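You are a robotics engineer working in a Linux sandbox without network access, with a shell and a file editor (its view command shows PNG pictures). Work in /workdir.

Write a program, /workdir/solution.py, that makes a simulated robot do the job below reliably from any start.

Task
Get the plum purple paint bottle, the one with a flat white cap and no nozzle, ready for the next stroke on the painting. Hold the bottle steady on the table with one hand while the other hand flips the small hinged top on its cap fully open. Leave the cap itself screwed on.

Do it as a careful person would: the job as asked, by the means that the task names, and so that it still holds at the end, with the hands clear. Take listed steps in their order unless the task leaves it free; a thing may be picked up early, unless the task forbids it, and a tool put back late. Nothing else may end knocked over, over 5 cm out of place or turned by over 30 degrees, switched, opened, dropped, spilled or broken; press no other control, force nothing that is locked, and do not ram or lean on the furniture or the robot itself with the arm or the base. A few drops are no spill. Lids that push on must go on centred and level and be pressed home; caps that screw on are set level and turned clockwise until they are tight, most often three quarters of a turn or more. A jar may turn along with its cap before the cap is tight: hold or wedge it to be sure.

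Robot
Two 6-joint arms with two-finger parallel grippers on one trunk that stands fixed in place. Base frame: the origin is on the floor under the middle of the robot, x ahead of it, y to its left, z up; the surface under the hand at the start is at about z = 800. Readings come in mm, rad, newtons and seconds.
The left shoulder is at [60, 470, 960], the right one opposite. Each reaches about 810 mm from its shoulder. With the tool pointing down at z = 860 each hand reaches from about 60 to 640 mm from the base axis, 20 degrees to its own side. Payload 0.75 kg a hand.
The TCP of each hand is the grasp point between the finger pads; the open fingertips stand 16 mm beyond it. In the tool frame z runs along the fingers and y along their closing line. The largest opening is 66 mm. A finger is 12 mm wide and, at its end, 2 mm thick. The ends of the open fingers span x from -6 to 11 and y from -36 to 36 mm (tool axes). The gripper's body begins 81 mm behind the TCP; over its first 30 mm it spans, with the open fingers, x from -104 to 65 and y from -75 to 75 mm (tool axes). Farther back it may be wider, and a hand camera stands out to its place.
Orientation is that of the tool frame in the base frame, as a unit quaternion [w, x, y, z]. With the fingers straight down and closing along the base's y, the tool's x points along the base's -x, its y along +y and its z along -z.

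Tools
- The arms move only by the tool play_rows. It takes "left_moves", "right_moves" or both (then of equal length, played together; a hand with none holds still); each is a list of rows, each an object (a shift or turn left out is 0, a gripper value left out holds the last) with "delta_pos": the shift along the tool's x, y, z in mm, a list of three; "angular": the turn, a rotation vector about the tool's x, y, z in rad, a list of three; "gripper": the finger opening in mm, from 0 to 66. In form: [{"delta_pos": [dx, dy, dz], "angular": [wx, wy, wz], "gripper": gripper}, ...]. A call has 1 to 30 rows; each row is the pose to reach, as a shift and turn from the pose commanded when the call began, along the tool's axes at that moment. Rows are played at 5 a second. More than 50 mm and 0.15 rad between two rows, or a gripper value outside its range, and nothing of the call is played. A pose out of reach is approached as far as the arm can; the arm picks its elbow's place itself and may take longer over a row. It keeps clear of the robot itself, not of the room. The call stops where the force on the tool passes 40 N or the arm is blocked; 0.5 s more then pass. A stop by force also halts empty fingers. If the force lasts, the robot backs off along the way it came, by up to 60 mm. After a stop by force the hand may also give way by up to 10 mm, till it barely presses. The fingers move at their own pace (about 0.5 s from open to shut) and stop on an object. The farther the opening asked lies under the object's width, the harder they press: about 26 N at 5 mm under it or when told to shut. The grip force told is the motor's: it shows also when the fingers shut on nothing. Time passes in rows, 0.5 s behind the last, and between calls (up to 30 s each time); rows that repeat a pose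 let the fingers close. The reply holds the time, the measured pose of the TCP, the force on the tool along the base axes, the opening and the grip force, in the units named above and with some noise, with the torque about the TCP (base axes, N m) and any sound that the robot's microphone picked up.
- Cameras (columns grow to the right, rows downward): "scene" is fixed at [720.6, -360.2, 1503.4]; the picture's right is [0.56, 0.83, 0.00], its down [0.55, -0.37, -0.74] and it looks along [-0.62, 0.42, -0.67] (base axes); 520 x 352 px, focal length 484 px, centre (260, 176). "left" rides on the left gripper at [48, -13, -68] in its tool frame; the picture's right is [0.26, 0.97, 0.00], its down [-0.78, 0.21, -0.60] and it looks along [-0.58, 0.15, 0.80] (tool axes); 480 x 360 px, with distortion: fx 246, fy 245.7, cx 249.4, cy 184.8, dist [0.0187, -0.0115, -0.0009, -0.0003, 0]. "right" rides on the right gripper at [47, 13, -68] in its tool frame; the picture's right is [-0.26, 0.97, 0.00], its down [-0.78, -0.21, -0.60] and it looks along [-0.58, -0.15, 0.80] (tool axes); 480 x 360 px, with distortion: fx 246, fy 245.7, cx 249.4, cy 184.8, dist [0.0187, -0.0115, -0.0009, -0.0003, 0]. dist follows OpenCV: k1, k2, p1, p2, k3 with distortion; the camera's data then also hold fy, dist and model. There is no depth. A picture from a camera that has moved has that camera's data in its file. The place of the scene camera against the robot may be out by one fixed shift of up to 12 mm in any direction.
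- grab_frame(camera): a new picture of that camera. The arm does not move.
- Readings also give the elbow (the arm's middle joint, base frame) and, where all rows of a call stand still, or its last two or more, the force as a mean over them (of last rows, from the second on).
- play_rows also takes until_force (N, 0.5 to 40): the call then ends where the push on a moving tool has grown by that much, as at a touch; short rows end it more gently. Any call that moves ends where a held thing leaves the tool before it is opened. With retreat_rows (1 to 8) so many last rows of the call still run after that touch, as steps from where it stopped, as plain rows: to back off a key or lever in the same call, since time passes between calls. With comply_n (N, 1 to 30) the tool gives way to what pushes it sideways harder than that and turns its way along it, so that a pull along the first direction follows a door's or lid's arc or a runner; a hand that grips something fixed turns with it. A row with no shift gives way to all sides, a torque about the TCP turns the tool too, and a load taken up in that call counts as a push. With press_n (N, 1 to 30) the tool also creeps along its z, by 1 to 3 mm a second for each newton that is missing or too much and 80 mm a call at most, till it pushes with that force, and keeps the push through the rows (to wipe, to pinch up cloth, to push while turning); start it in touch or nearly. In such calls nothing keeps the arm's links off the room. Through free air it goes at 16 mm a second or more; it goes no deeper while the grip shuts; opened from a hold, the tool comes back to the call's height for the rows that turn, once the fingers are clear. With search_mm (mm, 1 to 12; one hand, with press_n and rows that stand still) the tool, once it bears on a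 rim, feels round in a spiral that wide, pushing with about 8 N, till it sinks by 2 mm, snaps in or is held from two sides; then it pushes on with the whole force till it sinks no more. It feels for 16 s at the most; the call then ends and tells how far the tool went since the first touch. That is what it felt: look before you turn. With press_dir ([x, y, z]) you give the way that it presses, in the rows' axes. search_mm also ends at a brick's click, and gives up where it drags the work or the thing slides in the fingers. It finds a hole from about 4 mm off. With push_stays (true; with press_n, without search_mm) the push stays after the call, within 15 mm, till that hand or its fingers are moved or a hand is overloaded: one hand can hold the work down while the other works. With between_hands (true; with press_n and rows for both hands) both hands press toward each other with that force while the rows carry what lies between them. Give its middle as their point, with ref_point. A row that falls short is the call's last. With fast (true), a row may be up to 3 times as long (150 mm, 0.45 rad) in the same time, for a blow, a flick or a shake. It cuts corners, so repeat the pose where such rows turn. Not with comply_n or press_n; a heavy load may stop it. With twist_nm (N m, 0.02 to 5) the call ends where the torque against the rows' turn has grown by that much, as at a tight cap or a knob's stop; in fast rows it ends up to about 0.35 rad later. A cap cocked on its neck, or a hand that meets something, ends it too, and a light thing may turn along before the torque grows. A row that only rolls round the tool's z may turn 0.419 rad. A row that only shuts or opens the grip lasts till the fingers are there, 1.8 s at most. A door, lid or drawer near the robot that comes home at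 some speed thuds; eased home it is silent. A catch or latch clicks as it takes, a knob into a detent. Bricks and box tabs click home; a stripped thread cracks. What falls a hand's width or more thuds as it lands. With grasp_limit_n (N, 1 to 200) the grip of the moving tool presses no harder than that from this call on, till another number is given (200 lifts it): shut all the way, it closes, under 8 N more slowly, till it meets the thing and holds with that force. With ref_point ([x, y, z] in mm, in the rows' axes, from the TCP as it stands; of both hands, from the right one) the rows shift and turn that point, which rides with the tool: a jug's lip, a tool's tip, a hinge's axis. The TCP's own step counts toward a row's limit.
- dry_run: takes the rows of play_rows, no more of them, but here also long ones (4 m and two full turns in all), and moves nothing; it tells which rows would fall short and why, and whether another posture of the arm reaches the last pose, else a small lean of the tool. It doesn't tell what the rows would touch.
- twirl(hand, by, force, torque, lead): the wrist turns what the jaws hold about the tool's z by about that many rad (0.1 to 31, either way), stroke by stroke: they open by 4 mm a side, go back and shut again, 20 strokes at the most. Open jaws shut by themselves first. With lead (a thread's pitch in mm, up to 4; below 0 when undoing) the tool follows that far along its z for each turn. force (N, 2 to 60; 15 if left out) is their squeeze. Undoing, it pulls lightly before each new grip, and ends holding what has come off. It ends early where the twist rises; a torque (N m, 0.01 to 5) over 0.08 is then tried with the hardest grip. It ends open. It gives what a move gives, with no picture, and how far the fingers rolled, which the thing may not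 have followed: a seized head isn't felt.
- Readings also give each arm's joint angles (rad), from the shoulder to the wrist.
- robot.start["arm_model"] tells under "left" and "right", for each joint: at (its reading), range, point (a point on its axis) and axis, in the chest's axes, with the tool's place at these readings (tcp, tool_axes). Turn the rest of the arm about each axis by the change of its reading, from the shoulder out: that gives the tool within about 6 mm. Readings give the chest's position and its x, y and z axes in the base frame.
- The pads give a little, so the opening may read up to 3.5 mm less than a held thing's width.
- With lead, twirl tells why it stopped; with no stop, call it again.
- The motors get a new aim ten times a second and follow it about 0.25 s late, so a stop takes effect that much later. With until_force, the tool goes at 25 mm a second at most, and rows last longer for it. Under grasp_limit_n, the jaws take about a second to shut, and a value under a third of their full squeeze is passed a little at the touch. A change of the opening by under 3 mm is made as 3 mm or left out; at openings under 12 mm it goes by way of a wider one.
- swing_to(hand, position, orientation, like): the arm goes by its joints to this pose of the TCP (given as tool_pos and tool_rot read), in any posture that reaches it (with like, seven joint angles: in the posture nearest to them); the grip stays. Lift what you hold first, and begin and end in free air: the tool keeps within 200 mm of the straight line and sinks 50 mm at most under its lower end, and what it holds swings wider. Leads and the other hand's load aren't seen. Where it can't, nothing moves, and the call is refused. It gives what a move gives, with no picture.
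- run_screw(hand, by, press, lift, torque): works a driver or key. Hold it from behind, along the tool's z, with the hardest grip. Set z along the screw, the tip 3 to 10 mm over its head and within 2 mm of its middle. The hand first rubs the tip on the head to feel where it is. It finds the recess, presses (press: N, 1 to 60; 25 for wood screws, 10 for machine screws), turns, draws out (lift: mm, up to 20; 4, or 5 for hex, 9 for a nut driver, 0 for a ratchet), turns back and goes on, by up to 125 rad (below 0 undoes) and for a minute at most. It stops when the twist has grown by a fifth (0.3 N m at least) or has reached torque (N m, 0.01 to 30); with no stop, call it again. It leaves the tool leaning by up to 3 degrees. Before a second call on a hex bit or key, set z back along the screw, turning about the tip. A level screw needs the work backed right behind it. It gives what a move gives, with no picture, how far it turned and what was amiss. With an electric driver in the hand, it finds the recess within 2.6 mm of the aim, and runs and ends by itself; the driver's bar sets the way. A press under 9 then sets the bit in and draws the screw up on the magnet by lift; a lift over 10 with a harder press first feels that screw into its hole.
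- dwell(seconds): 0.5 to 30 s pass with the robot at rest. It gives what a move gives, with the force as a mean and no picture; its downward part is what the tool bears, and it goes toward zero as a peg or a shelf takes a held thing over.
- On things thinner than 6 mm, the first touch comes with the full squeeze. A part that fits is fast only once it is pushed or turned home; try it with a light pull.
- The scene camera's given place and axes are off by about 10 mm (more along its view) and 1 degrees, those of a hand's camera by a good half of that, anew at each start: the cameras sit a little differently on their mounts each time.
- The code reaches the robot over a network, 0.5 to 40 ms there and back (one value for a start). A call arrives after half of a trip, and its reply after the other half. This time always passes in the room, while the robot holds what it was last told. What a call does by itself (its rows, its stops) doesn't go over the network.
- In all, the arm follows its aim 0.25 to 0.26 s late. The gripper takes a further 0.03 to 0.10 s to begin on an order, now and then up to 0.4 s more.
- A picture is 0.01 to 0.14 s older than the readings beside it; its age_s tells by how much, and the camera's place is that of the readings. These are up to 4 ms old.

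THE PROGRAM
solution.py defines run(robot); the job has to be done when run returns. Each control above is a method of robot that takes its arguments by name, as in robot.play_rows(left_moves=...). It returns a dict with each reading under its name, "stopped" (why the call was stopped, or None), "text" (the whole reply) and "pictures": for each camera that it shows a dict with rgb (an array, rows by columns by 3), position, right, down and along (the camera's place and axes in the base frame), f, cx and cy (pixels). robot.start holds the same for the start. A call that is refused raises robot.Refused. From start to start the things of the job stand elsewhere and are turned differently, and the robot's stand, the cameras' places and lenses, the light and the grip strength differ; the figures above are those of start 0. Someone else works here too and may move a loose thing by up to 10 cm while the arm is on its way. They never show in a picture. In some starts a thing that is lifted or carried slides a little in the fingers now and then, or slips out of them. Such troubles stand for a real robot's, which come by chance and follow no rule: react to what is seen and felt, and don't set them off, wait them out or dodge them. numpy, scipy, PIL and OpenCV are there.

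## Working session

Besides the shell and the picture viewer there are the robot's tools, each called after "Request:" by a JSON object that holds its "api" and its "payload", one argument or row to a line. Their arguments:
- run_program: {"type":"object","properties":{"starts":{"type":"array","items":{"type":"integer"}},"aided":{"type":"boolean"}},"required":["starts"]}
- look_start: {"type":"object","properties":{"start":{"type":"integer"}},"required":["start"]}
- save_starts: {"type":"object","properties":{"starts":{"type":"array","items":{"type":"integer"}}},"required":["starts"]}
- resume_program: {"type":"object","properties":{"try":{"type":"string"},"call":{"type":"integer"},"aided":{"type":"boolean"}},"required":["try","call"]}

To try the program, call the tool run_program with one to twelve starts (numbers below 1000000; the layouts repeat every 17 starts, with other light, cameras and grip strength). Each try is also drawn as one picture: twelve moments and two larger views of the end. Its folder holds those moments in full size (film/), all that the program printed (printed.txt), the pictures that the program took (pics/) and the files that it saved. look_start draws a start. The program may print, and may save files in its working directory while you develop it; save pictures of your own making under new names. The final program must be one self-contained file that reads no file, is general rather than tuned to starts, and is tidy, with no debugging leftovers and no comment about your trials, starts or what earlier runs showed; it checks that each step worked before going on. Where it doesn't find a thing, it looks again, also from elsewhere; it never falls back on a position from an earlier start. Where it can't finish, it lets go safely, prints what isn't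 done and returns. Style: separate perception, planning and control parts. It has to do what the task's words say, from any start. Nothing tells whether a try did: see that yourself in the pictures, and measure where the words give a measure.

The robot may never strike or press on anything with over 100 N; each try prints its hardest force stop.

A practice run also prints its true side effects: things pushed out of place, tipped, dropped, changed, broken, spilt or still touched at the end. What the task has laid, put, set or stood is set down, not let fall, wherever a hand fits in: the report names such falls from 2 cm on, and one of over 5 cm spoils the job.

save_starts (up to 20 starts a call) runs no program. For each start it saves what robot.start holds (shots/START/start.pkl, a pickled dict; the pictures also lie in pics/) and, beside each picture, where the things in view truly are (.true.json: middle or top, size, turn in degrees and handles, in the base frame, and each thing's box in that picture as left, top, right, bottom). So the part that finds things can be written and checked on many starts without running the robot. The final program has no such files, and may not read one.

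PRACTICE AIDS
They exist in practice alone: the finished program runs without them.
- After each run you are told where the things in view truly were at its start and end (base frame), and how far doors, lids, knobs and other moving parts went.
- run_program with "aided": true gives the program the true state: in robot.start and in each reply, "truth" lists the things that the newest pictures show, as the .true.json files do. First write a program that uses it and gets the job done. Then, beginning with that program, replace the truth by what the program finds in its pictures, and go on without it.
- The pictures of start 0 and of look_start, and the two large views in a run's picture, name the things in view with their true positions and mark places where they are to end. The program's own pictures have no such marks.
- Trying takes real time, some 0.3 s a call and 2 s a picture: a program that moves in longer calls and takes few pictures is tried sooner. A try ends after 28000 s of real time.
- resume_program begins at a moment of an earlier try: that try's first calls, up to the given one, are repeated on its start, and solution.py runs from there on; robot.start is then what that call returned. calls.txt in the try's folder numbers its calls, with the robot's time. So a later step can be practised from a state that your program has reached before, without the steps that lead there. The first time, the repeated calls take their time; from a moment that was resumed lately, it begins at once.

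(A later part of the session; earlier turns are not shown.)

View /workdir/dev/m.png

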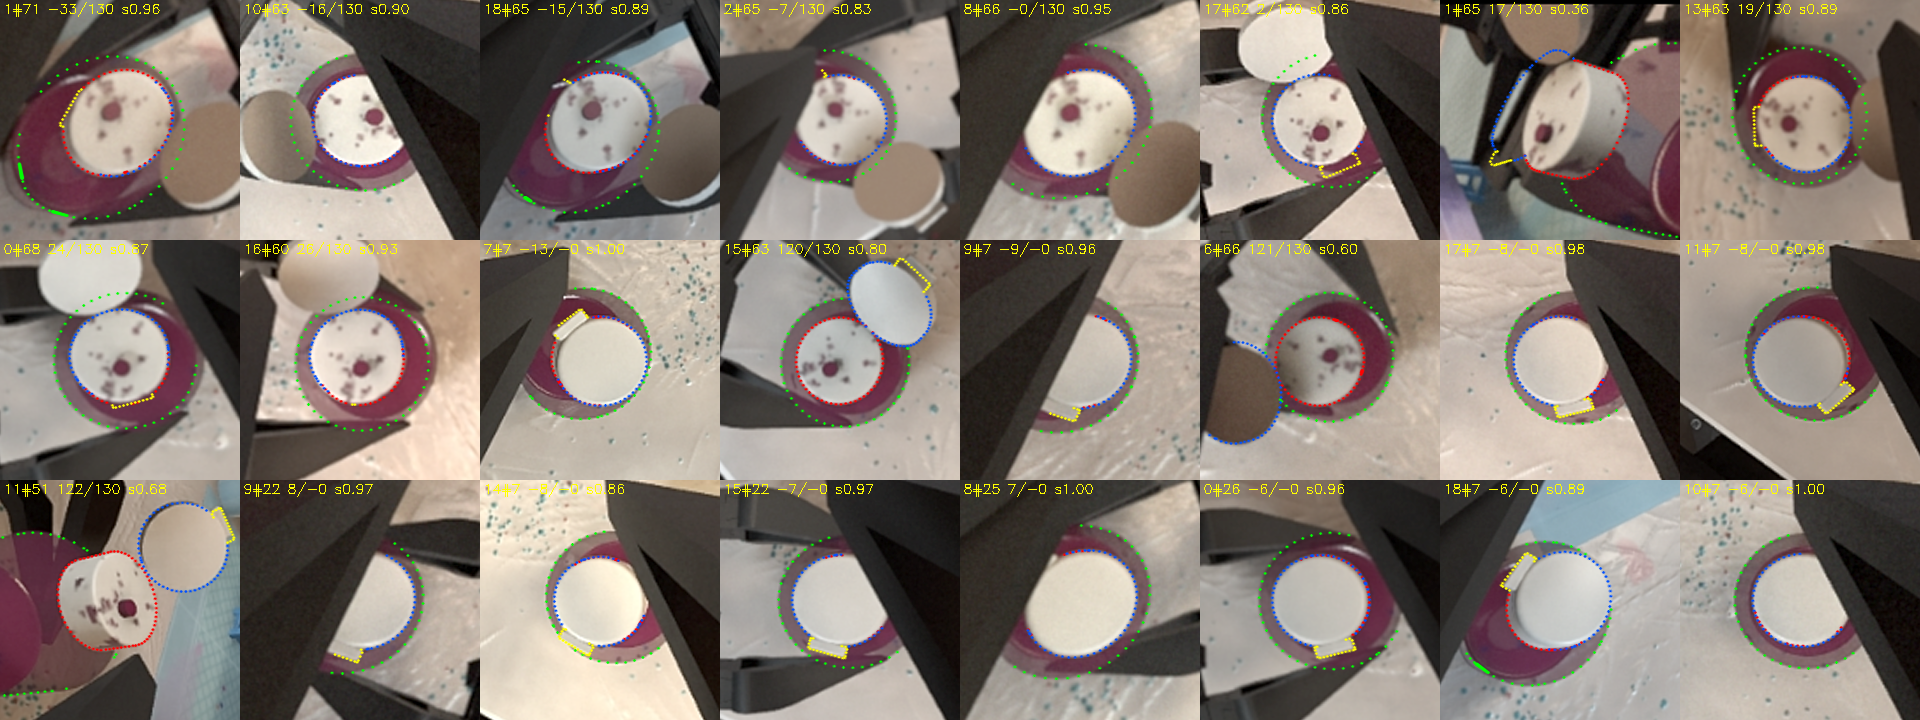

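```bash
cd /workdir && ls . src dev runs && wc -l src/*.py && cat src/p1_base.py src/p2_see.py
```

```text
.:
dev
pics
runs
shots
solution.py
src
src_v1
start0

dev:
all_left.png
all_right.png
all_scene.png
an2.py
an3.py
build.sh
cache.py
dbg.py
e1.py
e2.py
e3.py
e4.py
e5.py
e6.py
e7.py
fing.py
fing2.py
fit1.py
lib0.py
lm.py
load.py
m.png
mont.py
plan_t.py
prof.py
reach.py
truths.py
v1.py
v2.py
v3.py
v4.py
v5.py
views.pkl
z.png
zoom.py

runs:
002_start1
003_start0
004_start0
005_start0
005_start1
005_start10
005_start2
005_start5
005_start9
006_start0
007_start0
007_start1
008_start1
009_start10
009_start2
009_start3
009_start4
009_start5
009_start6
009_start7
009_start8
009_start9
010_start11
010_start12
010_start13
010_start14
010_start15
010_start16
010_start17
010_start18
010_start19
010_start20

src:
p1_base.py
p2_see.py
p3_plan.py
p4_control.py
  135 src/p1_base.py
  458 src/p2_see.py
  138 src/p3_plan.py
  149 src/p4_control.py
  880 total
"""Hold the plum paint bottle with one hand and flip its hinged top open with the other.

Units are mm, N and rad, except headings, pitches, rolls and lid angles, which are in degrees.
"""
from collections import namedtuple
from itertools import product

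import cv2
import numpy as np
from scipy.ndimage import gaussian_filter, map_coordinates
from scipy.optimize import least_squares
from scipy.spatial.transform import Rotation

HANDS = ("left", "right")
UP = np.array([0.0, 0.0, 1.0])
TABLE_Z = 800.0
OPEN_GAP = 66.0


# ======================================================================================
# Geometry
# ======================================================================================

def unit(v):
    v = np.asarray(v, float)
    return v / np.linalg.norm(v, axis=-1, keepdims=True)


def wrap(degrees):
    return (degrees + 180.0) % 360.0 - 180.0


def level_dir(heading):
    a = np.radians(heading)
    return np.stack([np.cos(a), np.sin(a), np.zeros_like(a)], axis=-1)


def heading_of(v):
    return float(np.degrees(np.arctan2(v[1], v[0])))


def turn(rotvec):
    return cv2.Rodrigues(np.asarray(rotvec, float))[0]


def rotvec_of(matrix):
    return Rotation.from_matrix(matrix).as_rotvec()


def matrix_of(quaternion):
    return Rotation.from_quat(np.roll(quaternion, -1)).as_matrix()


def quaternion_of(matrix):
    return np.roll(Rotation.from_matrix(matrix).as_quat(), 1).tolist()


def tool_axes(heading, pitch, roll):
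    """Fingers along heading, pitch below level; at roll 0 the hand's camera is underneath."""
    ahead, p = level_dir(heading), np.radians(pitch)
    z = ahead * np.cos(p) - UP * np.sin(p)
    x = -ahead * np.sin(p) - UP * np.cos(p)
    return np.column_stack([x, np.cross(z, x), z]) @ turn([0.0, 0.0, np.radians(roll)])


class Kinematics:
    """One arm: waist, shoulder, (unused), elbow and a spherical wrist."""

    def __init__(self, model, chest_position, chest_axes):
        chest = np.array(chest_axes, float)
        self.limits = np.array(model["range"], float)
        self.points = chest_position + np.array(model["point"]) @ chest
        self.axes = np.array(model["axis"]) @ chest
        self.axes /= np.maximum(np.linalg.norm(self.axes, axis=1, keepdims=True), 1e-9)
        self.tcp = chest_position + np.array(model["tcp"]) @ chest
        self.tool = Rotation.from_matrix((np.array(model["tool_axes"]) @ chest).T).as_matrix()
        self.tcp, self.tool, self.points, self.axes = self.chain(-np.array(model["at"]))
        self.shoulder = self.points[1]

    def chain(self, q):
        """TCP, tool axes, joint points and joint axes at the joint angles q."""
        rot, shift, points, axes = np.eye(3), np.zeros(3), [], []
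        for point, axis, angle in zip(self.points, self.axes, q):
            points.append(rot @ point + shift)
            axes.append(rot @ axis)
            rot = rot @ turn(axis * angle)
            shift = points[-1] - rot @ point
        return rot @ self.tcp + shift, rot @ self.tool, np.array(points), np.array(axes)

    def forward(self, q):
        return self.chain(q)[:2]

    def jacobian(self, q):
        """Shift of the TCP (mm) per radian of each joint, 3 x 7."""
        tcp, _, points, axes = self.chain(q)
        return np.cross(axes, tcp - points).T

    def solutions(self, position, axes, margin=0.0):
        """Joint angles for a pose that keep the margin (rad) from every joint's end."""
        upper, fore = self.points[3] - self.shoulder, self.points[5] - self.points[3]
        wrist = position + axes @ self.tool.T @ (self.points[5] - self.tcp) - self.shoulder
        a, b, d = np.linalg.norm(upper), np.linalg.norm(fore), np.linalg.norm(wrist)
        if d >= a + b:
            return []
        slope = np.arctan2(np.hypot(wrist[0], wrist[1]), wrist[2])
        waist = np.arctan2(wrist[1], wrist[0]) * self.axes[0, 2]
        shoulder = slope - np.arccos((a * a + d * d - b * b) / (2 * a * d)) - np.arctan2(upper[0], upper[2])
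        elbow = (slope + np.arccos((b * b + d * d - a * a) / (2 * b * d))
                 - np.arctan2(fore[0], fore[2]) - shoulder)
        arm = turn(self.axes[0] * waist) @ turn(self.axes[1] * (shoulder + elbow))
        basis = np.column_stack([np.cross(self.axes[5], self.axes[4]), self.axes[5], self.axes[4]])
        m = basis.T @ arm.T @ axes @ self.tool.T @ basis
        found = []
        for s in (1.0, -1.0):
            q = np.array([waist, shoulder, 0.0, elbow, np.arctan2(s * m[1, 2], s * m[0, 2]),
                          s * np.arctan2(np.hypot(m[0, 2], m[1, 2]), m[2, 2]),
                          np.arctan2(s * m[2, 1], -s * m[2, 0])])
            room = np.minimum(q - self.limits[:, 0], self.limits[:, 1] - q)
            if np.delete(room, 2).min() >= margin:
                found.append(q)
        return found

    def inverse(self, position, axes, near):
        """The joint angles for a pose that lie next to `near`, or the nearest reachable ones."""
        q = np.array(near, float)
        for _ in range(60):
            tcp, tool, points, joint_axes = self.chain(q)
            error = np.r_[position - tcp, 200.0 * rotvec_of(axes @ tool.T)]
            if np.linalg.norm(error) < 0.02:
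                break
            jac = np.vstack([np.cross(joint_axes, tcp - points).T, 200.0 * joint_axes.T])
            step = jac.T @ np.linalg.solve(jac @ jac.T + 100.0 * np.eye(6), error)
            q = np.clip(q + step * min(1.0, 0.3 / np.abs(step).max()), *self.limits.T)
        return q


# ======================================================================================
# Perception
# ======================================================================================

# The bottle's parts as (radius, height), with the height counted from the top of the shut lid.
BOTTLE_HEIGHT = 170.0
BODY = np.array([(25.5, -170.0), (27.3, -168.8), (28.0, -166.5), (28.0, -43.0), (27.6, -38.4), (26.5, -34.4),
                 (24.8, -30.9), (22.6, -27.8), (20.0, -25.3), (17.3, -23.5), (14.8, -22.4)])
CAP = np.array([(15.15, -21.0), (15.55, -20.6), (15.55, -7.3), (15.15, -6.9)])
LID = np.array([(15.55, -6.0), (15.55, -2.2), (14.9, -0.67), (13.35, 0.0)])
# The thumb tab as a box (middle, half sizes) and the hinge, with x pointing out along the tab.
TAB = np.array([(16.5, 0.0, -1.6), (1.8, 6.05, 0.75)])
HINGE = np.array([-15.3, 0.0, -6.0])
BODY_PART, CAP_PART, LID_PART, TAB_PART = range(4)

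# Where each hand's camera nominally sits in its tool frame: place, then rows right, down, along.
MOUNTS = {"left": (np.array([47.5, -12.65, -68.0]),
                   np.array([[0.256, 0.967, 0.0], [-0.776, 0.2055, -0.597], [-0.577, 0.153, 0.8025]])),
          "right": (np.array([47.5, 12.65, -68.0]),
                    np.array([[-0.256, 0.967, 0.0], [-0.776, -0.2055, -0.597], [-0.577, -0.153, 0.8025]]))}


class Camera:
    """A lens at a place; the rows of `axes` are the picture's right, down and viewing direction."""

    def __init__(self, picture, position, axes):
        self.picture, self.position, self.axes = picture, position, axes
        self.focal = np.array([picture["f"], picture.get("fy", picture["f"])])
        self.centre = np.array([picture["cx"], picture["cy"]])
        self.size = np.array(picture["rgb"].shape[1::-1])
        self.dist = picture.get("dist", np.zeros(5))

    def project(self, points):
        local = (points - self.position) @ self.axes.T
        depth = np.maximum(local[..., 2], 5.0)
        x, y = np.clip(local[..., 0] / depth, -1.8, 1.8), np.clip(local[..., 1] / depth, -1.8, 1.8)
        k1, k2, p1, p2, k3 = self.dist
        r2 = x * x + y * y
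        gain = 1 + r2 * (k1 + r2 * (k2 + r2 * k3))
        return np.stack([x * gain + 2 * p1 * x * y + p2 * (r2 + 2 * x * x),
                         y * gain + p1 * (r2 + 2 * y * y) + 2 * p2 * x * y], axis=-1) * self.focal + self.centre

    def ray(self, pixel):
        return unit(np.r_[(np.asarray(pixel) - self.centre) / self.focal, 1.0] @ self.axes)

    def shows(self, pixels, border=3):
        return np.all((pixels > border) & (pixels < self.size - 1 - border), axis=-1)


def given_camera(picture):
    axes = np.array([picture["right"], picture["down"], picture["along"]])
    return Camera(picture, np.array(picture["position"], float), Rotation.from_matrix(axes).as_matrix())


def sample(image, pixels):
    return map_coordinates(image, [pixels[..., 1], pixels[..., 0]], order=1, mode="nearest")


def outward_normals(camera, points, outward):
    """Pixels of outline points, and the outline's normals in the picture."""
    pixels = camera.project(points)
    along = camera.project(points + 0.2 * np.cross(outward, unit(points - camera.position))) - pixels
    normals = np.c_[along[:, 1], -along[:, 0]] / np.maximum(np.linalg.norm(along, axis=1), 1e-9)[:, None]
    flip = np.sum((camera.project(points + 0.2 * outward) - pixels) * normals, axis=1) < 0
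    return pixels, np.where(flip[:, None], -normals, normals)


def strongest_edges(strength, pixels, normals, reach):
    """Along each normal, the pixel where strength(inner, outer) peaks, and that peak."""
    offsets = np.arange(-reach - 0.5, reach + 0.75, 0.5)
    line = pixels[:, None] + normals[:, None] * offsets[None, :, None]
    values = strength(line - 1.25 * normals[:, None], line + 1.25 * normals[:, None])
    k = (values * (1 - 0.4 * (offsets / reach) ** 2))[:, 1:-1].argmax(axis=1) + 1
    rows = np.arange(len(pixels))
    a, b, c = values[rows, k - 1], values[rows, k], values[rows, k + 1]
    fraction = np.clip(0.5 * (a - c) / np.minimum(a - 2 * b + c, -1e-6), -1, 1)
    return pixels + normals * (offsets[k] + 0.5 * fraction)[:, None], b


# ---- the hand's camera, measured against the fingers ---------------------------------

def finger_outline(gap):
    """Points on the fingers' edges that a hand's camera sees against the room, with their outward ways."""
    points, outward = [], []
    for side in (-1.0, 1.0):
        near, far = np.array([6.5, side * gap / 2, 16.0]), np.array([-3.1, side * gap / 2, 16.0])
        inner, outer = np.array([-0.352, side * 0.094, -1.0]), np.array([0.206, side * 0.421, -1.0])
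        edges = [(near + 0.2 * (far - near), near + 0.8 * (far - near), 10, (0.0, -side, 1.0)),
                 (far + 2 * inner, far + 45 * inner, 20, (-1.0, -side, 0.0)),
                 (near + [0, side * 2.35, 0] + 2 * outer, near + [0, side * 2.35, 0] + 30 * outer, 20, (1.0, side, 1.0))]
        for first, last, count, way in edges:
            points += list(np.linspace(first, last, count))
            across = np.cross(np.cross(last - first, way), last - first)
            outward += [(unit(last - first), unit(across))] * count
    return np.array(points), np.array(outward)


class HandEye:
    """The true place of a hand's camera on its gripper."""

    SPREAD = np.array([5.0, 5.0, 5.0, 0.006, 0.006, 0.006])

    def __init__(self, hand):
        self.place, axes = MOUNTS[hand]
        self.axes = Rotation.from_matrix(axes).as_matrix()
        self.error = np.zeros(6)
        self.matches = []

    def on_tool(self, picture, error=None):
        error = self.error if error is None else error
        return Camera(picture, self.place + error[:3], self.axes @ turn(error[3:]).T)

    def tool_pose(self, picture):
        given = given_camera(picture)
        axes = given.axes.T @ self.axes
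        return given.position - axes @ self.place, axes

    def in_base(self, picture):
        position, axes = self.tool_pose(picture)
        camera = self.on_tool(picture)
        return Camera(picture, position + axes @ camera.position, camera.axes @ axes.T)

    def outline(self, picture, gap, error=None):
        camera = self.on_tool(picture, error)
        points, ways = finger_outline(gap)
        pixels = camera.project(points)
        along = unit(camera.project(points + 0.2 * ways[:, 0]) - pixels)
        normals = np.c_[along[:, 1], -along[:, 0]]
        middles = camera.project(np.c_[np.full(len(points), 2.0), np.sign(points[:, 1]) * gap / 2, np.zeros(len(points))])
        return points, pixels, normals * np.sign(np.sum((pixels - middles) * normals, axis=1))[:, None]

    def calibrate(self, picture, gap):
        """Fit the camera's place to the fingers' outline; tells which share of the outline agrees."""
        light = gaussian_filter(np.sqrt(picture["rgb"].mean(axis=2) + 4.0), 0.8)

        def rise(inner, outer):
            return sample(light, outer) - sample(light, inner)

        def merit(error):
            _, pixels, normals = self.outline(picture, gap, error)
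            return np.clip(rise(pixels - 4 * normals, pixels + 4 * normals), -2.0, 2.5).mean()

        error = self.error
        if not self.matches:
            steps = np.arange(-16.0, 16.1, 2.0)
            grid = [np.r_[np.array([a, b, c]) @ self.axes, 0, 0, 0] for a in steps for b in steps for c in steps[::2]]
            error = max(grid, key=merit)
        for reach in (8, 4, 2) if not self.matches else (3, 2):
            points, pixels, normals = self.outline(picture, gap, error)
            targets, peaks = strongest_edges(rise, pixels, normals, reach)
            good = (peaks > 0.8) & self.on_tool(picture).shows(pixels)
            match = points[good], targets[good], normals[good]
            known = [np.vstack(parts) for parts in zip(match, *self.matches)]

            def misfit(e):
                off = np.sum((self.on_tool(picture, e).project(known[0]) - known[1]) * known[2], axis=1)
                return np.r_[off / (0.2 * reach), e / self.SPREAD]

            error = least_squares(misfit, error, loss="cauchy", x_scale=self.SPREAD).x
        share = np.sum(np.abs(misfit(error)[:good.sum()]) < 2.0) / len(good)
        if share > 0.4:
            self.error = error
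            self.matches.append(match)
        return share

    def finger_mask(self, picture, gap):
        """The pixels that the hand's own fingers cover."""
        camera, mask = self.on_tool(picture), np.zeros(picture["rgb"].shape[:2], np.uint8)
        for side in (-1.0, 1.0):
            corners = [(x + slope * back, side * (gap / 2 + y + flare * back), 16.0 - back) for back in (0, 20, 40, 52)
< truncated lines 399-416 >
...ht = (red + green + blue) / 3
        self.white = 1.6 * self.colour.min(axis=0) - 0.6 * self.colour.max(axis=0)

    def shows(self, pixels):
        index = np.clip(pixels.round().astype(int), 0, self.camera.size - 1)
        return self.camera.shows(pixels) & (self.hidden[index[..., 1], index[..., 0]] == 0)

    def body_edge(self, inner, outer):
        """How much a step looks like the rim of the plum-tinted body."""
        tint = sample(self.tint, inner) - sample(self.tint, outer)
        light = sample(self.light, outer) - sample(self.light, inner)
        return 6.0 * tint + 0.5 * np.maximum(light, 0.0)

    def cap_edge(self, inner, outer, shaded=0.3):
        """How much a step looks like the rim of a white part, which may lie in the shade."""
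        white = sample(self.white, inner) - sample(self.white, outer)
        return 0.6 * np.maximum(white, -shaded * white)

    def edge_rating(self, parts, lid_raised):
        """A function that rates steps (inner, outer) across the outline points of these parts."""
        def strength(inner, outer):
            values = np.empty(inner.shape[:-1])
            body, lid = parts == BODY_PART, parts >= LID_PART
            values[body] = self.body_edge(inner[body], outer[body])
            values[~body] = self.cap_edge(inner[~body], outer[~body])
            if lid_raised:
                values[lid] = self.cap_edge(inner[lid], outer[lid], 1.0)
            return values
        return strength


def lathe_outline(profile, eye, around, along):
    """Outline of a convex solid of revolution about z as seen from `eye`: points and outward ways."""
    distance, facing = np.hypot(eye[0], eye[1]), np.arctan2(eye[1], eye[0])
    closed = np.vstack([[0.0, profile[0, 1]], profile, [0.0, profile[-1, 1]]])
    steps = np.diff(closed, axis=0)
    ways = unit(np.c_[steps[:, 1], -steps[:, 0]])
    angles = np.arange(around) * 2 * np.pi / around
    flat_eye = np.c_[distance * np.cos(angles), np.full(around, eye[2])]
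    seen = np.einsum("apk,pk->ap", flat_eye[:, None] - closed[None, :-1], ways) > 0
    a, p = np.nonzero(seen[:, 1:] != seen[:, :-1])
    sight = unit(flat_eye[a] - profile[p])
    normal = np.c_[sight[:, 1], -sight[:, 0]]
    normal *= np.sign(np.sum(normal * (ways[p] + ways[p + 1]), axis=1))[:, None]
    rows = [np.c_[angles[a], profile[p], normal]]
    for start, step, way in zip(profile[:-1], steps[1:-1], ways[1:-1]):
        count = int(round(np.linalg.norm(step) / along))
        for r, z in start + step * ((np.arange(count) + 0.5) / max(count, 1))[:, None]:
            cosine = (r - way[1] * (eye[2] - z) / way[0]) / max(distance, 1e-6)
            if abs(cosine) < 1:
                rows.append([[s * np.arccos(cosine), r, z, *way] for s in (-1, 1)])
    angle, r, z, nr, nz = np.vstack(rows).T
    c, s = np.cos(angle + facing), np.sin(angle + facing)
    return np.c_[r * c, r * s, z], np.c_[nr * c, nr * s, nz]


def box_outline(box, eye):
    """Outline of a box (middle, half sizes) as seen from `eye`: points and outward ways."""
    (middle, half), points, ways = box, [], []
    for run, a, b in product(range(3), (-1, 1), (-1, 1)):
        edge, first, second = np.roll(np.eye(3), -run, axis=0) * [[1], [a], [b]]
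        corner = middle + (first + second) * half
        if ((eye - corner) @ first) * ((eye - corner) @ second) < 0:
            way = unit(np.cross(edge, eye - corner))
            offsets = np.arange(0.7 - half[run], half[run] - 0.5, 1.2)
            points += [corner + edge * offset for offset in offsets]
            ways += [way * np.sign(way @ (first + second))] * len(offsets)
    return np.reshape(points, (-1, 3)), np.reshape(ways, (-1, 3))


def inside_part(part, points, grow):
    if part == TAB_PART:
        return np.all(np.abs(points - TAB[0]) < TAB[1] + max(grow, 0.0), axis=-1)
    profile = (BODY, CAP, LID)[part]
    radius = np.interp(points[..., 2], profile[:, 1], profile[:, 0], left=-9.0, right=-9.0)
    return np.hypot(points[..., 0], points[..., 1]) < radius + grow


class Bottle:
    """The middle of the shut lid's top, the bottle's axis, the tab's heading (if known) and the lid's angle."""

    def __init__(self, top, axis=UP, tab=None, lid=0.0):
        self.top, self.axis, self.tab, self.lid = np.array(top, float), unit(axis), tab, lid
        across = unit(np.cross(self.axis, level_dir(tab or 0.0)))
        self.frame = np.array([np.cross(across, self.axis), across, self.axis])
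        self.lid_frame = turn([0.0, np.radians(lid), 0.0]) @ self.frame
        self.lid_origin = self.top + HINGE @ (self.frame - self.lid_frame)
        self.body_share = self.cap_share = self.lid_share = self.merit = 0.0

    def at(self, height):
        """The point of the axis at a height over the bottle's foot."""
        return self.top + self.axis * (height - BOTTLE_HEIGHT)

    def but(self, **changes):
        return Bottle(**{"top": self.top, "axis": self.axis, "tab": self.tab, "lid": self.lid, **changes})

    def moved(self, change):
        """Shifted, leaned (rad) and, as far as `change` goes on, turned and opened (degrees)."""
        turned, opened = np.r_[change[5:], 0.0, 0.0][:2]
        return Bottle(self.top + change[:3], turn([change[3], change[4], 0.0]) @ self.axis,
                      None if self.tab is None else self.tab + turned, self.lid + opened)

    def directions(self, vectors, parts):
        return np.where((parts >= LID_PART)[:, None], vectors @ self.lid_frame, vectors @ self.frame)

    def place(self, points, parts):
        """Points of these parts in the base frame."""
        return self.directions(points, parts) + np.where((parts >= LID_PART)[:, None], self.lid_origin, self.top)

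    def local(self, points, part):
        if part >= LID_PART:
            return (points - self.lid_origin) @ self.lid_frame.T
        return (points - self.top) @ self.frame.T

    def outline(self, camera):
        """Points that stand out against their background, their outward ways, and the part of each."""
        eye, lid_eye = self.local(camera.position, CAP_PART), self.local(camera.position, LID_PART)
        pieces = [lathe_outline(BODY, eye, 48, 3.5), lathe_outline(CAP, eye, 56, 1.7), lathe_outline(LID, lid_eye, 56, 1.7)]
        if self.tab is not None:
            pieces.append(box_outline(TAB, lid_eye))
        points, ways = (np.vstack(column) for column in zip(*pieces))
        parts = np.concatenate([np.full(len(piece[0]), part) for part, piece in enumerate(pieces)])
        spots, steps = self.place(points, parts), np.arange(-60.0, 120.0, 1.5)
        sights = spots[:, None] + unit(camera.position - spots)[:, None] * steps[:, None]
        clear = (parts != BODY_PART) | (np.hypot(points[:, 0], points[:, 1]) > CAP[:, 0].max())
        for part in range(len(pieces)):
            grow = np.where(parts == BODY_PART, 0.5, -0.25)[:, None] if part in (CAP_PART, LID_PART) else 0.5
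            crossed = inside_part(part, self.local(sights, part), grow)
            clear &= (parts == part) | ~crossed[:, steps > 0 if part == BODY_PART else slice(None)].any(axis=1)
        return points[clear], ways[clear], parts[clear]

    def outline_in(self, camera, outline):
        """Pixels and normals of an outline."""
        points, ways, parts = outline
        return outward_normals(camera, self.place(points, parts), self.directions(ways, parts))


def bottle_guesses(view, guess, spread, count=4):
    """Slide the expected outline over the picture at several distances; the best few poses."""
    camera, found = view.camera, []
    anchor = guess.at(BOTTLE_HEIGHT - 20.0)
    distance = np.linalg.norm(anchor - camera.position)
    reach = int(min(90.0, spread * camera.focal[0] / distance))
    steps = np.arange(-reach, reach + 1, 2.5)
    shifts = np.stack(np.meshgrid(steps, steps), axis=-1).reshape(-1, 2)
    for depth in np.linspace(-1.0, 1.0, 5) * min(0.125, spread / distance):
        bottle = guess.but(top=guess.top + (anchor - camera.position) * depth)
        points, _, parts = outline = [column[::2] for column in bottle.outline(camera)]
        pixels, normals = bottle.outline_in(camera, outline)
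        spots = pixels[:, None] + shifts[None]
        values = view.edge_rating(parts, guess.lid > 20.0)(spots - 2.5 * normals[:, None], spots + 2.5 * normals[:, None])
        values = np.where(view.shows(spots), np.clip(values, -0.3, 1.2), 0.25)
        weights = np.where(points[:, 2] > -70.0, 1.0, 0.4)
        merits = weights @ values / weights.sum()
        for _ in range(2):
            k = merits.argmax()
            centre = bottle.at(BOTTLE_HEIGHT - 20.0)
            pixel = camera.project(centre)
            shift = (camera.ray(pixel + shifts[k]) - camera.ray(pixel)) * np.linalg.norm(centre - camera.position)
            found.append((merits[k], bottle.but(top=bottle.top + shift)))
            merits = np.where(np.linalg.norm(shifts - shifts[k], axis=1) < 9, -9.0, merits)
    return [bottle for _, bottle in sorted(found, key=lambda pair: -pair[0])[:count]]


def refine_bottle(view, bottle, slack=15.0, with_lid=False, reaches=(9, 6, 4, 2.5, 1.5)):
    """Pull the outline onto the picture's edges and rate how well it lies on them."""
    camera, first = view.camera, bottle
    scale = np.array([1.0, 1.0, 1.0, 0.01, 0.01, 2.0, 2.0])[:7 if with_lid else 5]
    for reach in reaches:
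        points, _, parts = outline = bottle.outline(camera)
        pixels, normals = bottle.outline_in(camera, outline)
        targets, peaks = strongest_edges(view.edge_rating(parts, bottle.lid > 20.0), pixels, normals, reach)
        shown = view.shows(pixels)
        weights = np.clip(peaks - 0.15, 0.0, 0.7) / 0.7 * shown
        start = bottle

        def offsets(trial):
            return np.sum((camera.project(trial.place(points, parts)) - targets) * normals, axis=1)

        def misfit(change):
            trial = start.moved(change)
            off = offsets(trial) / (0.25 * reach)
            angles = [(trial.tab - first.tab) / 5.0, (trial.lid - first.lid) / 10.0] if with_lid else []
            return np.r_[np.sign(off) * np.sqrt(weights * np.log1p(off * off)), (trial.top - first.top) / slack,
                         trial.axis[:2] / 0.06, angles]

        bottle = start.moved(least_squares(misfit, np.zeros(len(scale)), x_scale=scale, max_nfev=12).x)
    agrees = weights * (np.abs(offsets(bottle)) < 1.0)
    bottle.body_share, bottle.cap_share, bottle.lid_share = (
        agrees[chosen].sum() / max((shown & chosen).sum(), 25)
        for chosen in (parts == BODY_PART, parts != BODY_PART, parts >= LID_PART))
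    bottle.merit = 0.5 * (bottle.cap_share + bottle.body_share)
    return bottle


def fit_bottle(view, guess, spread):
    """The bottle's pose in a view, looked for within `spread` of a guess."""
    starts = [guess] + bottle_guesses(view, guess, spread)
    return max((refine_bottle(view, start, spread) for start in starts), key=lambda bottle: bottle.merit)


def likely_spots(view, count=3):
    """Places within both arms' reach where something plum with a white top seems to stand."""
    x, y = np.meshgrid(np.arange(180.0, 700.0, 5.0), np.arange(-300.0, 301.0, 5.0), indexing="ij")
    feet = np.stack([x, y, np.full_like(x, TABLE_Z)], axis=-1)
    sideways = unit(np.cross(UP, view.camera.position - feet) + 1e-6)

    def mean(image, offsets, heights):
        pixels = view.camera.project(np.array([feet + sideways * s + UP * h for s in offsets for h in heights]))
        shown = view.shows(pixels)
        return (sample(image, pixels) * shown).sum(axis=0) / np.maximum(shown.sum(axis=0), 1), shown.mean(axis=0)

    tint, heights = np.clip(view.tint, 0.0, 0.6), (50.0, 70.0, 90.0, 110.0, 125.0)
    body, body_shown = mean(tint, (-22.0, -12.0, 12.0, 22.0), heights)
    beside = np.maximum(mean(tint, (-37.0,), heights)[0], mean(tint, (37.0,), heights)[0])
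    cap, cap_shown = mean(view.white, (-9.0, 0.0, 9.0), (160.0, 166.0))
    cap_tint = mean(tint, (-9.0, 0.0, 9.0), (160.0, 166.0))[0]
    rating = (np.minimum(body - beside, body - cap_tint) * np.clip((cap - mean(view.white, (-20.0, 20.0), heights)[0]) / 3.0, 0, 1)
              * np.minimum(1.0, 3.0 * body_shown) * (cap_shown > 0.3))
    spots = []
    while len(spots) < count and rating.max() > 0.02:
        spots.append(feet.reshape(-1, 3)[rating.argmax()] + UP * BOTTLE_HEIGHT)
        rating[np.linalg.norm(feet[..., :2] - spots[-1][:2], axis=-1) < 45.0] = 0.0
    return spots


def find_bottle(view):
    """The best fitting bottle anywhere in a view, or None."""
    fits = [fit_bottle(view, Bottle(spot), 15.0) for spot in likely_spots(view)]
    return max(fits, key=lambda bottle: bottle.merit, default=None)


def find_tab(view, bottle):
    """From above: the heading at which a white tab juts over the plum shoulder, and how clearly it does."""
    headings = np.arange(0.0, 360.0, 2.0)
    frames = np.array([bottle.but(tab=heading).frame for heading in headings])

    def patch(radii, angles):
        points = np.array([r * level_dir(float(a)) + UP * TAB[0, 2] for r in radii for a in angles])
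        spots = bottle.top + points @ frames
        behind = spots + 18.0 * unit(spots - view.camera.position)
        pixels = view.camera.project(spots)
        usable = view.shows(pixels).all(axis=1) & (inside_part(CAP_PART, bottle.local(behind, CAP_PART), 0.0).mean(axis=1) < 0.6)
        return np.where(usable, sample(view.white, pixels).mean(axis=1), np.nan)

    halves = [patch((16.8, 17.6), side * np.array([7, 11, 15])) for side in (-1, 1)]
    around = [patch((17.2, 18.2), side * np.array([27, 32])) for side in (-1, 1)] + [patch((20.3, 21.0), (-12, 0, 12))]
    contrast = np.nan_to_num(np.min(halves, axis=0) - np.max(around, axis=0))
    lid_white = max(sample(view.white, view.camera.project(bottle.top[None]))[0], 1.0)
    rating = gaussian_filter(contrast, 1.0, mode="wrap") / lid_white
    best = headings[rating.argmax()]
    return wrap(best), rating.max() - max(rating[np.abs(wrap(headings - best)) > 30.0].max(), 0.0)


def measure_lid(view, bottle, slack=4.0):
    """The bottle with the lid at the angle that fits the view best."""
    ranked = []
    for angle in np.arange(0.0, 141.0, 5.0):
        trial = bottle.but(lid=angle)
        _, _, parts = outline = trial.outline(view.camera)
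        pixels, normals = trial.outline_in(view.camera, outline)
        peaks = strongest_edges(view.edge_rating(parts, angle > 20.0), pixels, normals, 4.0)[1]
        lid = (parts >= LID_PART) & view.shows(pixels)
        ranked.append((np.clip(peaks[lid], 0.0, 2.0).sum() / (lid.sum() + 10.0), angle))
    starts = []
    for _, angle in sorted(ranked, reverse=True):
        if len(starts) < 4 and all(abs(angle - start) > 12.0 for start in starts):
            starts.append(angle)
    fits = [refine_bottle(view, bottle.but(lid=angle), slack, True) for angle in starts]
    return max(fits, key=lambda fit: fit.merit + fit.lid_share)
```

```bash
cd /workdir && cat src/p3_plan.py src/p4_control.py
```

```text
# ======================================================================================
# Planning
# ======================================================================================

# Balls (x, y, z, radius) that cover the open gripper, in the tool frame.
HAND_BALLS = np.array([
    [2, -35, 8, 8], [2, 35, 8, 8], [0, -41, -12, 13], [0, 41, -12, 13], [0, -47, -38, 21], [0, 47, -38, 21],
    [0, -48, -68, 26], [0, 48, -68, 26], [0, -48, -105, 38], [0, 48, -105, 38], [0, 0, -110, 40],
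    [-74, 0, -100, 38], [42, 0, -90, 28], [0, 0, -155, 45], [0, 0, -200, 45]], float)
SIDE = {"left": 1.0, "right": -1.0}
HOLD_HEIGHT = 95.0
HOLD_PITCH = 15.0
FLIP_PITCH = 14.0

# The way of the flipping finger, as (distance from the bottle's axis towards the tab, height over the lid).
BELOW_TAB = (23.0, -12.0)
LIFT = [(12.0, -12.0), (12.0, -3.0), (10.0, 5.0), (4.0, 11.0)]
SWEEP = [(-6.0, 13.0), (-16.0, 13.0), (-26.0, 13.0)]

Plan = namedtuple("Plan", "flipper flip_heading hold_heading")


def other(hand):
    return HANDS[1 - HANDS.index(hand)]


def arm_balls(kin, q):
    """Balls that cover the hand and the forearm, in the base frame."""
    tcp, axes, points, _ = kin.chain(q)
    hand = np.c_[tcp + HAND_BALLS[:, :3] @ axes.T, HAND_BALLS[:, 3]]
    return np.vstack([hand, np.c_[np.linspace(points[5], points[3], 7)[1:], np.full(6, 38.0)]])


def bottle_balls(spot):
    """Balls that cover the bottle, with its lid shut or open."""
    return np.array([[spot[0], spot[1], TABLE_Z + height, 35.0] for height in np.linspace(20.0, 165.0, 6)])


def gap_between(a, b):
    return float((np.linalg.norm(a[:, None, :3] - b[None, :, :3], axis=2) - a[:, None, 3] - b[None, :, 3]).min())


def posture(kin, position, axes):
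    """The most relaxed joint angles for a pose and how awkward they are; None if out of reach."""
    best = None
    for q in kin.solutions(position, axes, margin=0.1):
        strain = (8.0 * max(0.0, 0.9 - q[3]) ** 2 + 12.0 * max(0.0, 0.45 - abs(q[5])) ** 2
                  + 0.5 * max(0.0, abs(q[4]) - 2.2) + 0.5 * max(0.0, abs(q[6]) - 2.6) + 0.02 * abs(q[4]))
        if q[3] > 0.4 and (best is None or strain < best[1]):
            best = q, strain
    return best


def plan_swing(kin, start, goal, obstacles):
    """Postures to swing through: straight by the joints if that is clear, else over the top."""
    def raised(q, lift):
        return np.clip(q - lift * np.eye(7)[1], *kin.limits.T)

    def room(route):
        stops = np.vstack([np.linspace(a, b, 12)[1:] for a, b in zip([start] + route, route)])
        return min(gap_between(arm_balls(kin, q), obstacles) for q in stops)

    enough = min([45.0] + [gap_between(arm_balls(kin, q), obstacles) for q in (start, goal)]) - 3.0
    routes = [[goal]] + [[raised(start, lift), raised(goal, lift), goal] for lift in (0.15, 0.3)]
    return max(routes, key=lambda route: min(room(route), enough))


def lookout(kin, spot):
    """A posture drawn back towards the shoulder, with the hand's camera facing a spot."""
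    heading = heading_of(spot - kin.shoulder)
    position = np.r_[kin.shoulder[:2], TABLE_Z + 320.0] + 300.0 * level_dir(heading)
    return posture(kin, position, tool_axes(heading, 75.0, 0.0))[0]


def plan_top_view(kin, spot, obstacles):
    """Joint angles that put the hand's camera straight over the cap, as nearly as the arm can."""
    base, radial, options = np.r_[spot[:2], 0.0], heading_of(spot - kin.shoulder), []
    for pitch, roll, short in product((55.0, 47.0, 40.0, 33.0, 26.0, 20.0), (-160.0, 160.0), (0, 15, 30, 50, 80, 120)):
        axes = tool_axes(radial, pitch, roll)
        eye = base + UP * (TABLE_Z + BOTTLE_HEIGHT + 150.0) - level_dir(radial) * short
        found = posture(kin, eye - axes @ [47.0, 0.0, -68.0], axes)
        if found and gap_between(arm_balls(kin, found[0]), obstacles) > 15.0:
            cost = found[1] + (short / 15.0) ** 2 + ((pitch - 50.0) / 20.0) ** 2
            options.append((cost + 0.1 * (roll * kin.shoulder[1] < 0), found[0]))
    return min(options, key=lambda option: option[0])[1] if options else None


def leaned(axes, bottle):
    """Tool axes turned by as much as the bottle is seen to lean, which is the hand's own error."""
    return turn(np.cross(UP, bottle.axis)) @ axes


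def flip_axes(hand, heading):
    """Fingers one above the other, with the camera above the lower one."""
    return tool_axes(heading, FLIP_PITCH, -90.0 * SIDE[hand])


def nail_point(hand, axes, tab):
    """The spot on the rim of the lower finger's face that leads towards the cap (tool frame)."""
    towards = axes.T @ -level_dir(tab)
    skew = np.degrees(np.arctan2(towards[0], towards[2]))
    x = np.interp(skew, [-85, -65, -25, 0, 25, 65, 85], [-5.2, -3.4, -3.1, 1.7, 6.5, 6.8, 8.2])
    z = np.interp(abs(skew), [55, 65, 85], [16.0, 15.0, 10.0])
    return np.array([x, SIDE[hand] * OPEN_GAP / 2, z])


def flip_position(hand, axes, bottle, tab, spot):
    """The TCP that puts the lower finger's leading spot at (out, height) from the middle of the lid."""
    nail = bottle.top + np.array([spot[0], 0.0, spot[1]]) @ bottle.tab_axes(tab)
    return nail - axes @ nail_point(hand, axes, tab)


def plan_job(kins, spot, tab, flippers=HANDS, hold_heading=None):
    """Choose who flips and the headings from which the two hands come."""
    bottle, options = Bottle(np.r_[spot[:2], TABLE_Z + BOTTLE_HEIGHT]), []
    for hand in flippers:
        kin, mate = kins[hand], kins[other(hand)]
        holds, radial = [], heading_of(bottle.top - mate.shoulder)
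        for heading in radial + np.arange(-50, 51, 10.0) if hold_heading is None else [hold_heading]:
            found = posture(mate, bottle.at(HOLD_HEIGHT), tool_axes(heading, HOLD_PITCH, 0.0))
            if found:
                holds.append((heading, arm_balls(mate, found[0]), 0.5 * found[1] + (wrap(heading - radial) / 60.0) ** 2))
        for swerve in np.arange(-70, 71, 5.0):
            heading = heading_of(bottle.top - kin.shoulder) + swerve
            skew, axes = abs(wrap(tab + 180.0 - heading)), flip_axes(hand, heading)
            found = [posture(kin, flip_position(hand, axes, bottle, tab, nail), axes)
                     for nail in ((35.0, -12.0), LIFT[0], LIFT[-1], (-38.0, 14.0))]
            if skew > 110.0 or not all(found):
                continue
            cost = (skew / 65.0) ** 4 + (skew / 90.0) ** 2 + (swerve / 60.0) ** 2 + max(f[1] for f in found)
            balls = np.vstack([arm_balls(kin, f[0]) for f in found])
            for held, held_balls, held_cost in holds:
                room = gap_between(balls, held_balls)
                if room > 8.0:
                    options.append((cost + held_cost + (max(0.0, 35.0 - room) / 20.0) ** 2, Plan(hand, heading, held)))
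    return min(options)[1] if options else None


# ======================================================================================
# Control
# ======================================================================================

class Link:
    """The robot and its latest readings."""

    def __init__(self, robot):
        self.robot = robot
        self.state = robot.start

    def call(self, name, **arguments):
        reply = getattr(self.robot, name)(**arguments)
        if "left_tool_pos" in reply:
            self.state = reply
        return reply

    def picture(self, camera):
        return self.call("grab_frame", camera=camera)["pictures"][camera]


class Arm:
    """Moves one arm. A joint rests anywhere within `band` of its aim less `sag`, so each aim is led by that."""

    STILL = np.array([0.7, 0.7, 1.0, 0.9, 4.0, 2.0, 6.0]) / 1000

    def __init__(self, link, hand):
        start = link.robot.start
        self.link, self.hand = link, hand
        self.kin = Kinematics(start["arm_model"][hand], np.array(start["chest position"]), start["chest axes"])
        self.sag = np.array([0.0, -20.0, 0.0, -6.0, 0.0, 0.0, 0.0]) / 1000
        self.band = np.array([2.5, 18.0, 0.0, 7.0, 3.0, 4.0, 3.0]) / 1000
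        self.aim = self.joints

    def read(self, name):
        return np.array(self.link.state[f"{self.hand}_{name}"], float)

    @property
    def joints(self):
        return self.kin.inverse(*self.pose, self.read("joint angles"))

    @property
    def pose(self):
        return self.read("tool_pos"), matrix_of(self.read("tool_rot"))

    @property
    def gap(self):
        return float(self.read("finger_gap"))

    @property
    def balls(self):
        return arm_balls(self.kin, self.joints)

    def swing(self, joints):
        """Go by the joints through free air."""
        self.sag = np.array([0.0, -20.0, 0.0, -6.0, 0.0, 0.0, 0.0]) / 1000
        aim = np.clip(joints + self.sag + self.band * np.clip((joints - self.joints) / 0.05, -1, 1), *self.kin.limits.T)
        position, axes = self.kin.forward(aim)
        reply = self.link.call("swing_to", hand=self.hand, position=position.tolist(),
                               orientation=quaternion_of(axes), like=aim.tolist())
        self.aim = self.joints if reply["stopped"] else aim
        return reply["stopped"]

    def play(self, aims, gap=None, **options):
        """Play a list of joint aims; tells why the arm stopped, if it did."""
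        aims = self.spaced(aims)
        for first in range(0, len(aims), 30):
            origin, axes = self.kin.forward(self.aim)
            rows = []
            for aim in aims[first:first + 30]:
                position, tool = self.kin.forward(aim)
                rows.append({"delta_pos": (axes.T @ (position - origin)).tolist(),
                             "angular": rotvec_of(axes.T @ tool).tolist()})
                if gap is not None:
                    rows[-1]["gripper"] = float(gap)
            stopped = self.link.call("play_rows", **{f"{self.hand}_moves": rows}, **options)["stopped"]
            self.aim = self.joints if stopped else aim
            if stopped:
                return stopped
        return None

    def spaced(self, aims):
        """Put in rows wherever a step would be too long for the robot."""
        rows, last = [], self.aim
        for aim in aims:
            (p0, r0), (p1, r1) = self.kin.forward(last), self.kin.forward(aim)
            count = int(max(np.linalg.norm(p1 - p0) / 45.0, np.linalg.norm(rotvec_of(r0.T @ r1)) / 0.13)) + 1
            rows += [last + (aim - last) * k / count for k in range(1, count + 1)]
            last = aim
        return rows

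    def gauge_friction(self):
        """Rock the shoulder and the elbow a little, in free air, to learn their friction in this posture."""
        middle, way, lags = self.joints, np.array([0.0, 1.0, 0.0, -1.0, 0.0, 0.0, 0.0]), []
        for sign in (-1.0, 1.0):
            aim = np.where(way == 0, self.aim, middle + self.sag + sign * way * (self.band + 0.022))
            self.play([np.clip(aim, *self.kin.limits.T)] * 2)
            lags.append(self.aim - self.joints)
        self.raw=0.5 * way * (lags[1] - lags[0])
        self.band = np.where(way == 0, self.band, 0.4 * self.band + 0.6 * np.abs(lags[1] - lags[0]) / 2)
        self.sag = np.where(way == 0, self.sag, lags[1] - way * self.band)

    def follow(self, positions, axes, step=25.0, free=True):
        """Take the TCP along straight lines through positions; in free air the sag is learned on."""
        start, tool = self.pose
        begin = at = self.joints
        aim, aims, way = self.aim.copy(), [], np.zeros(7)
        for position in positions:
            swivel = rotvec_of(tool.T @ axes)
            count = int(max(np.linalg.norm(position - start) / step, np.linalg.norm(swivel) / 0.07)) + 1
            for share in np.arange(1, count + 1) / count:
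                q = self.kin.inverse(start + share * (position - start), tool @ turn(share * swivel), at)
                moving = np.abs(q - at) > self.STILL
                way = np.where(moving, np.sign(q - at), way)
                aim = np.where(moving, q + self.sag + way * self.band, aim)
                at = np.where(moving, q, at)
                aims.append(np.clip(aim, *self.kin.limits.T))
            start, tool = position, axes
        stopped = self.play(aims)
        if free and not stopped:
            self.learn_sag(begin, way)
        return stopped

    def learn_sag(self, begin, way):
        """A joint that moved rests at an edge of its band; one that stuck was not led far enough."""
        now = self.joints
        lag, moved = self.aim - now, np.abs(now - begin) > self.STILL + 0.001
        edge = np.where(way == 0, np.sign(now - begin), way)
        inside = np.clip(self.sag, lag - self.band, lag + self.band) + 0.2 * way * self.band
        self.sag = np.where(moved, self.sag + 0.8 * (lag - edge * self.band - self.sag), inside)

    def settle(self, position, axes, within=(1.5, 1.5, 1.5), tries=3, step=25.0):
        """Move to a pose and correct what is left over, till it is within so much along each tool axis."""
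        for _ in range(tries):
            stopped = self.follow([position], axes, step)
            if stopped or np.all(np.abs((self.pose[0] - position) @ axes) < within):
                return stopped
        return None

    def bear_down(self):
        """Without moving, set the joints so that their friction resists being lifted."""
        q = self.joints
        sinks = np.clip(-self.kin.jacobian(q)[2] / 150.0, -1.0, 1.0)
        return self.play([q + self.sag + 0.7 * sinks * self.band] * 2)

    def grip(self, gap, rows=2, **options):
        return self.play([self.aim] * rows, gap, **options)
```

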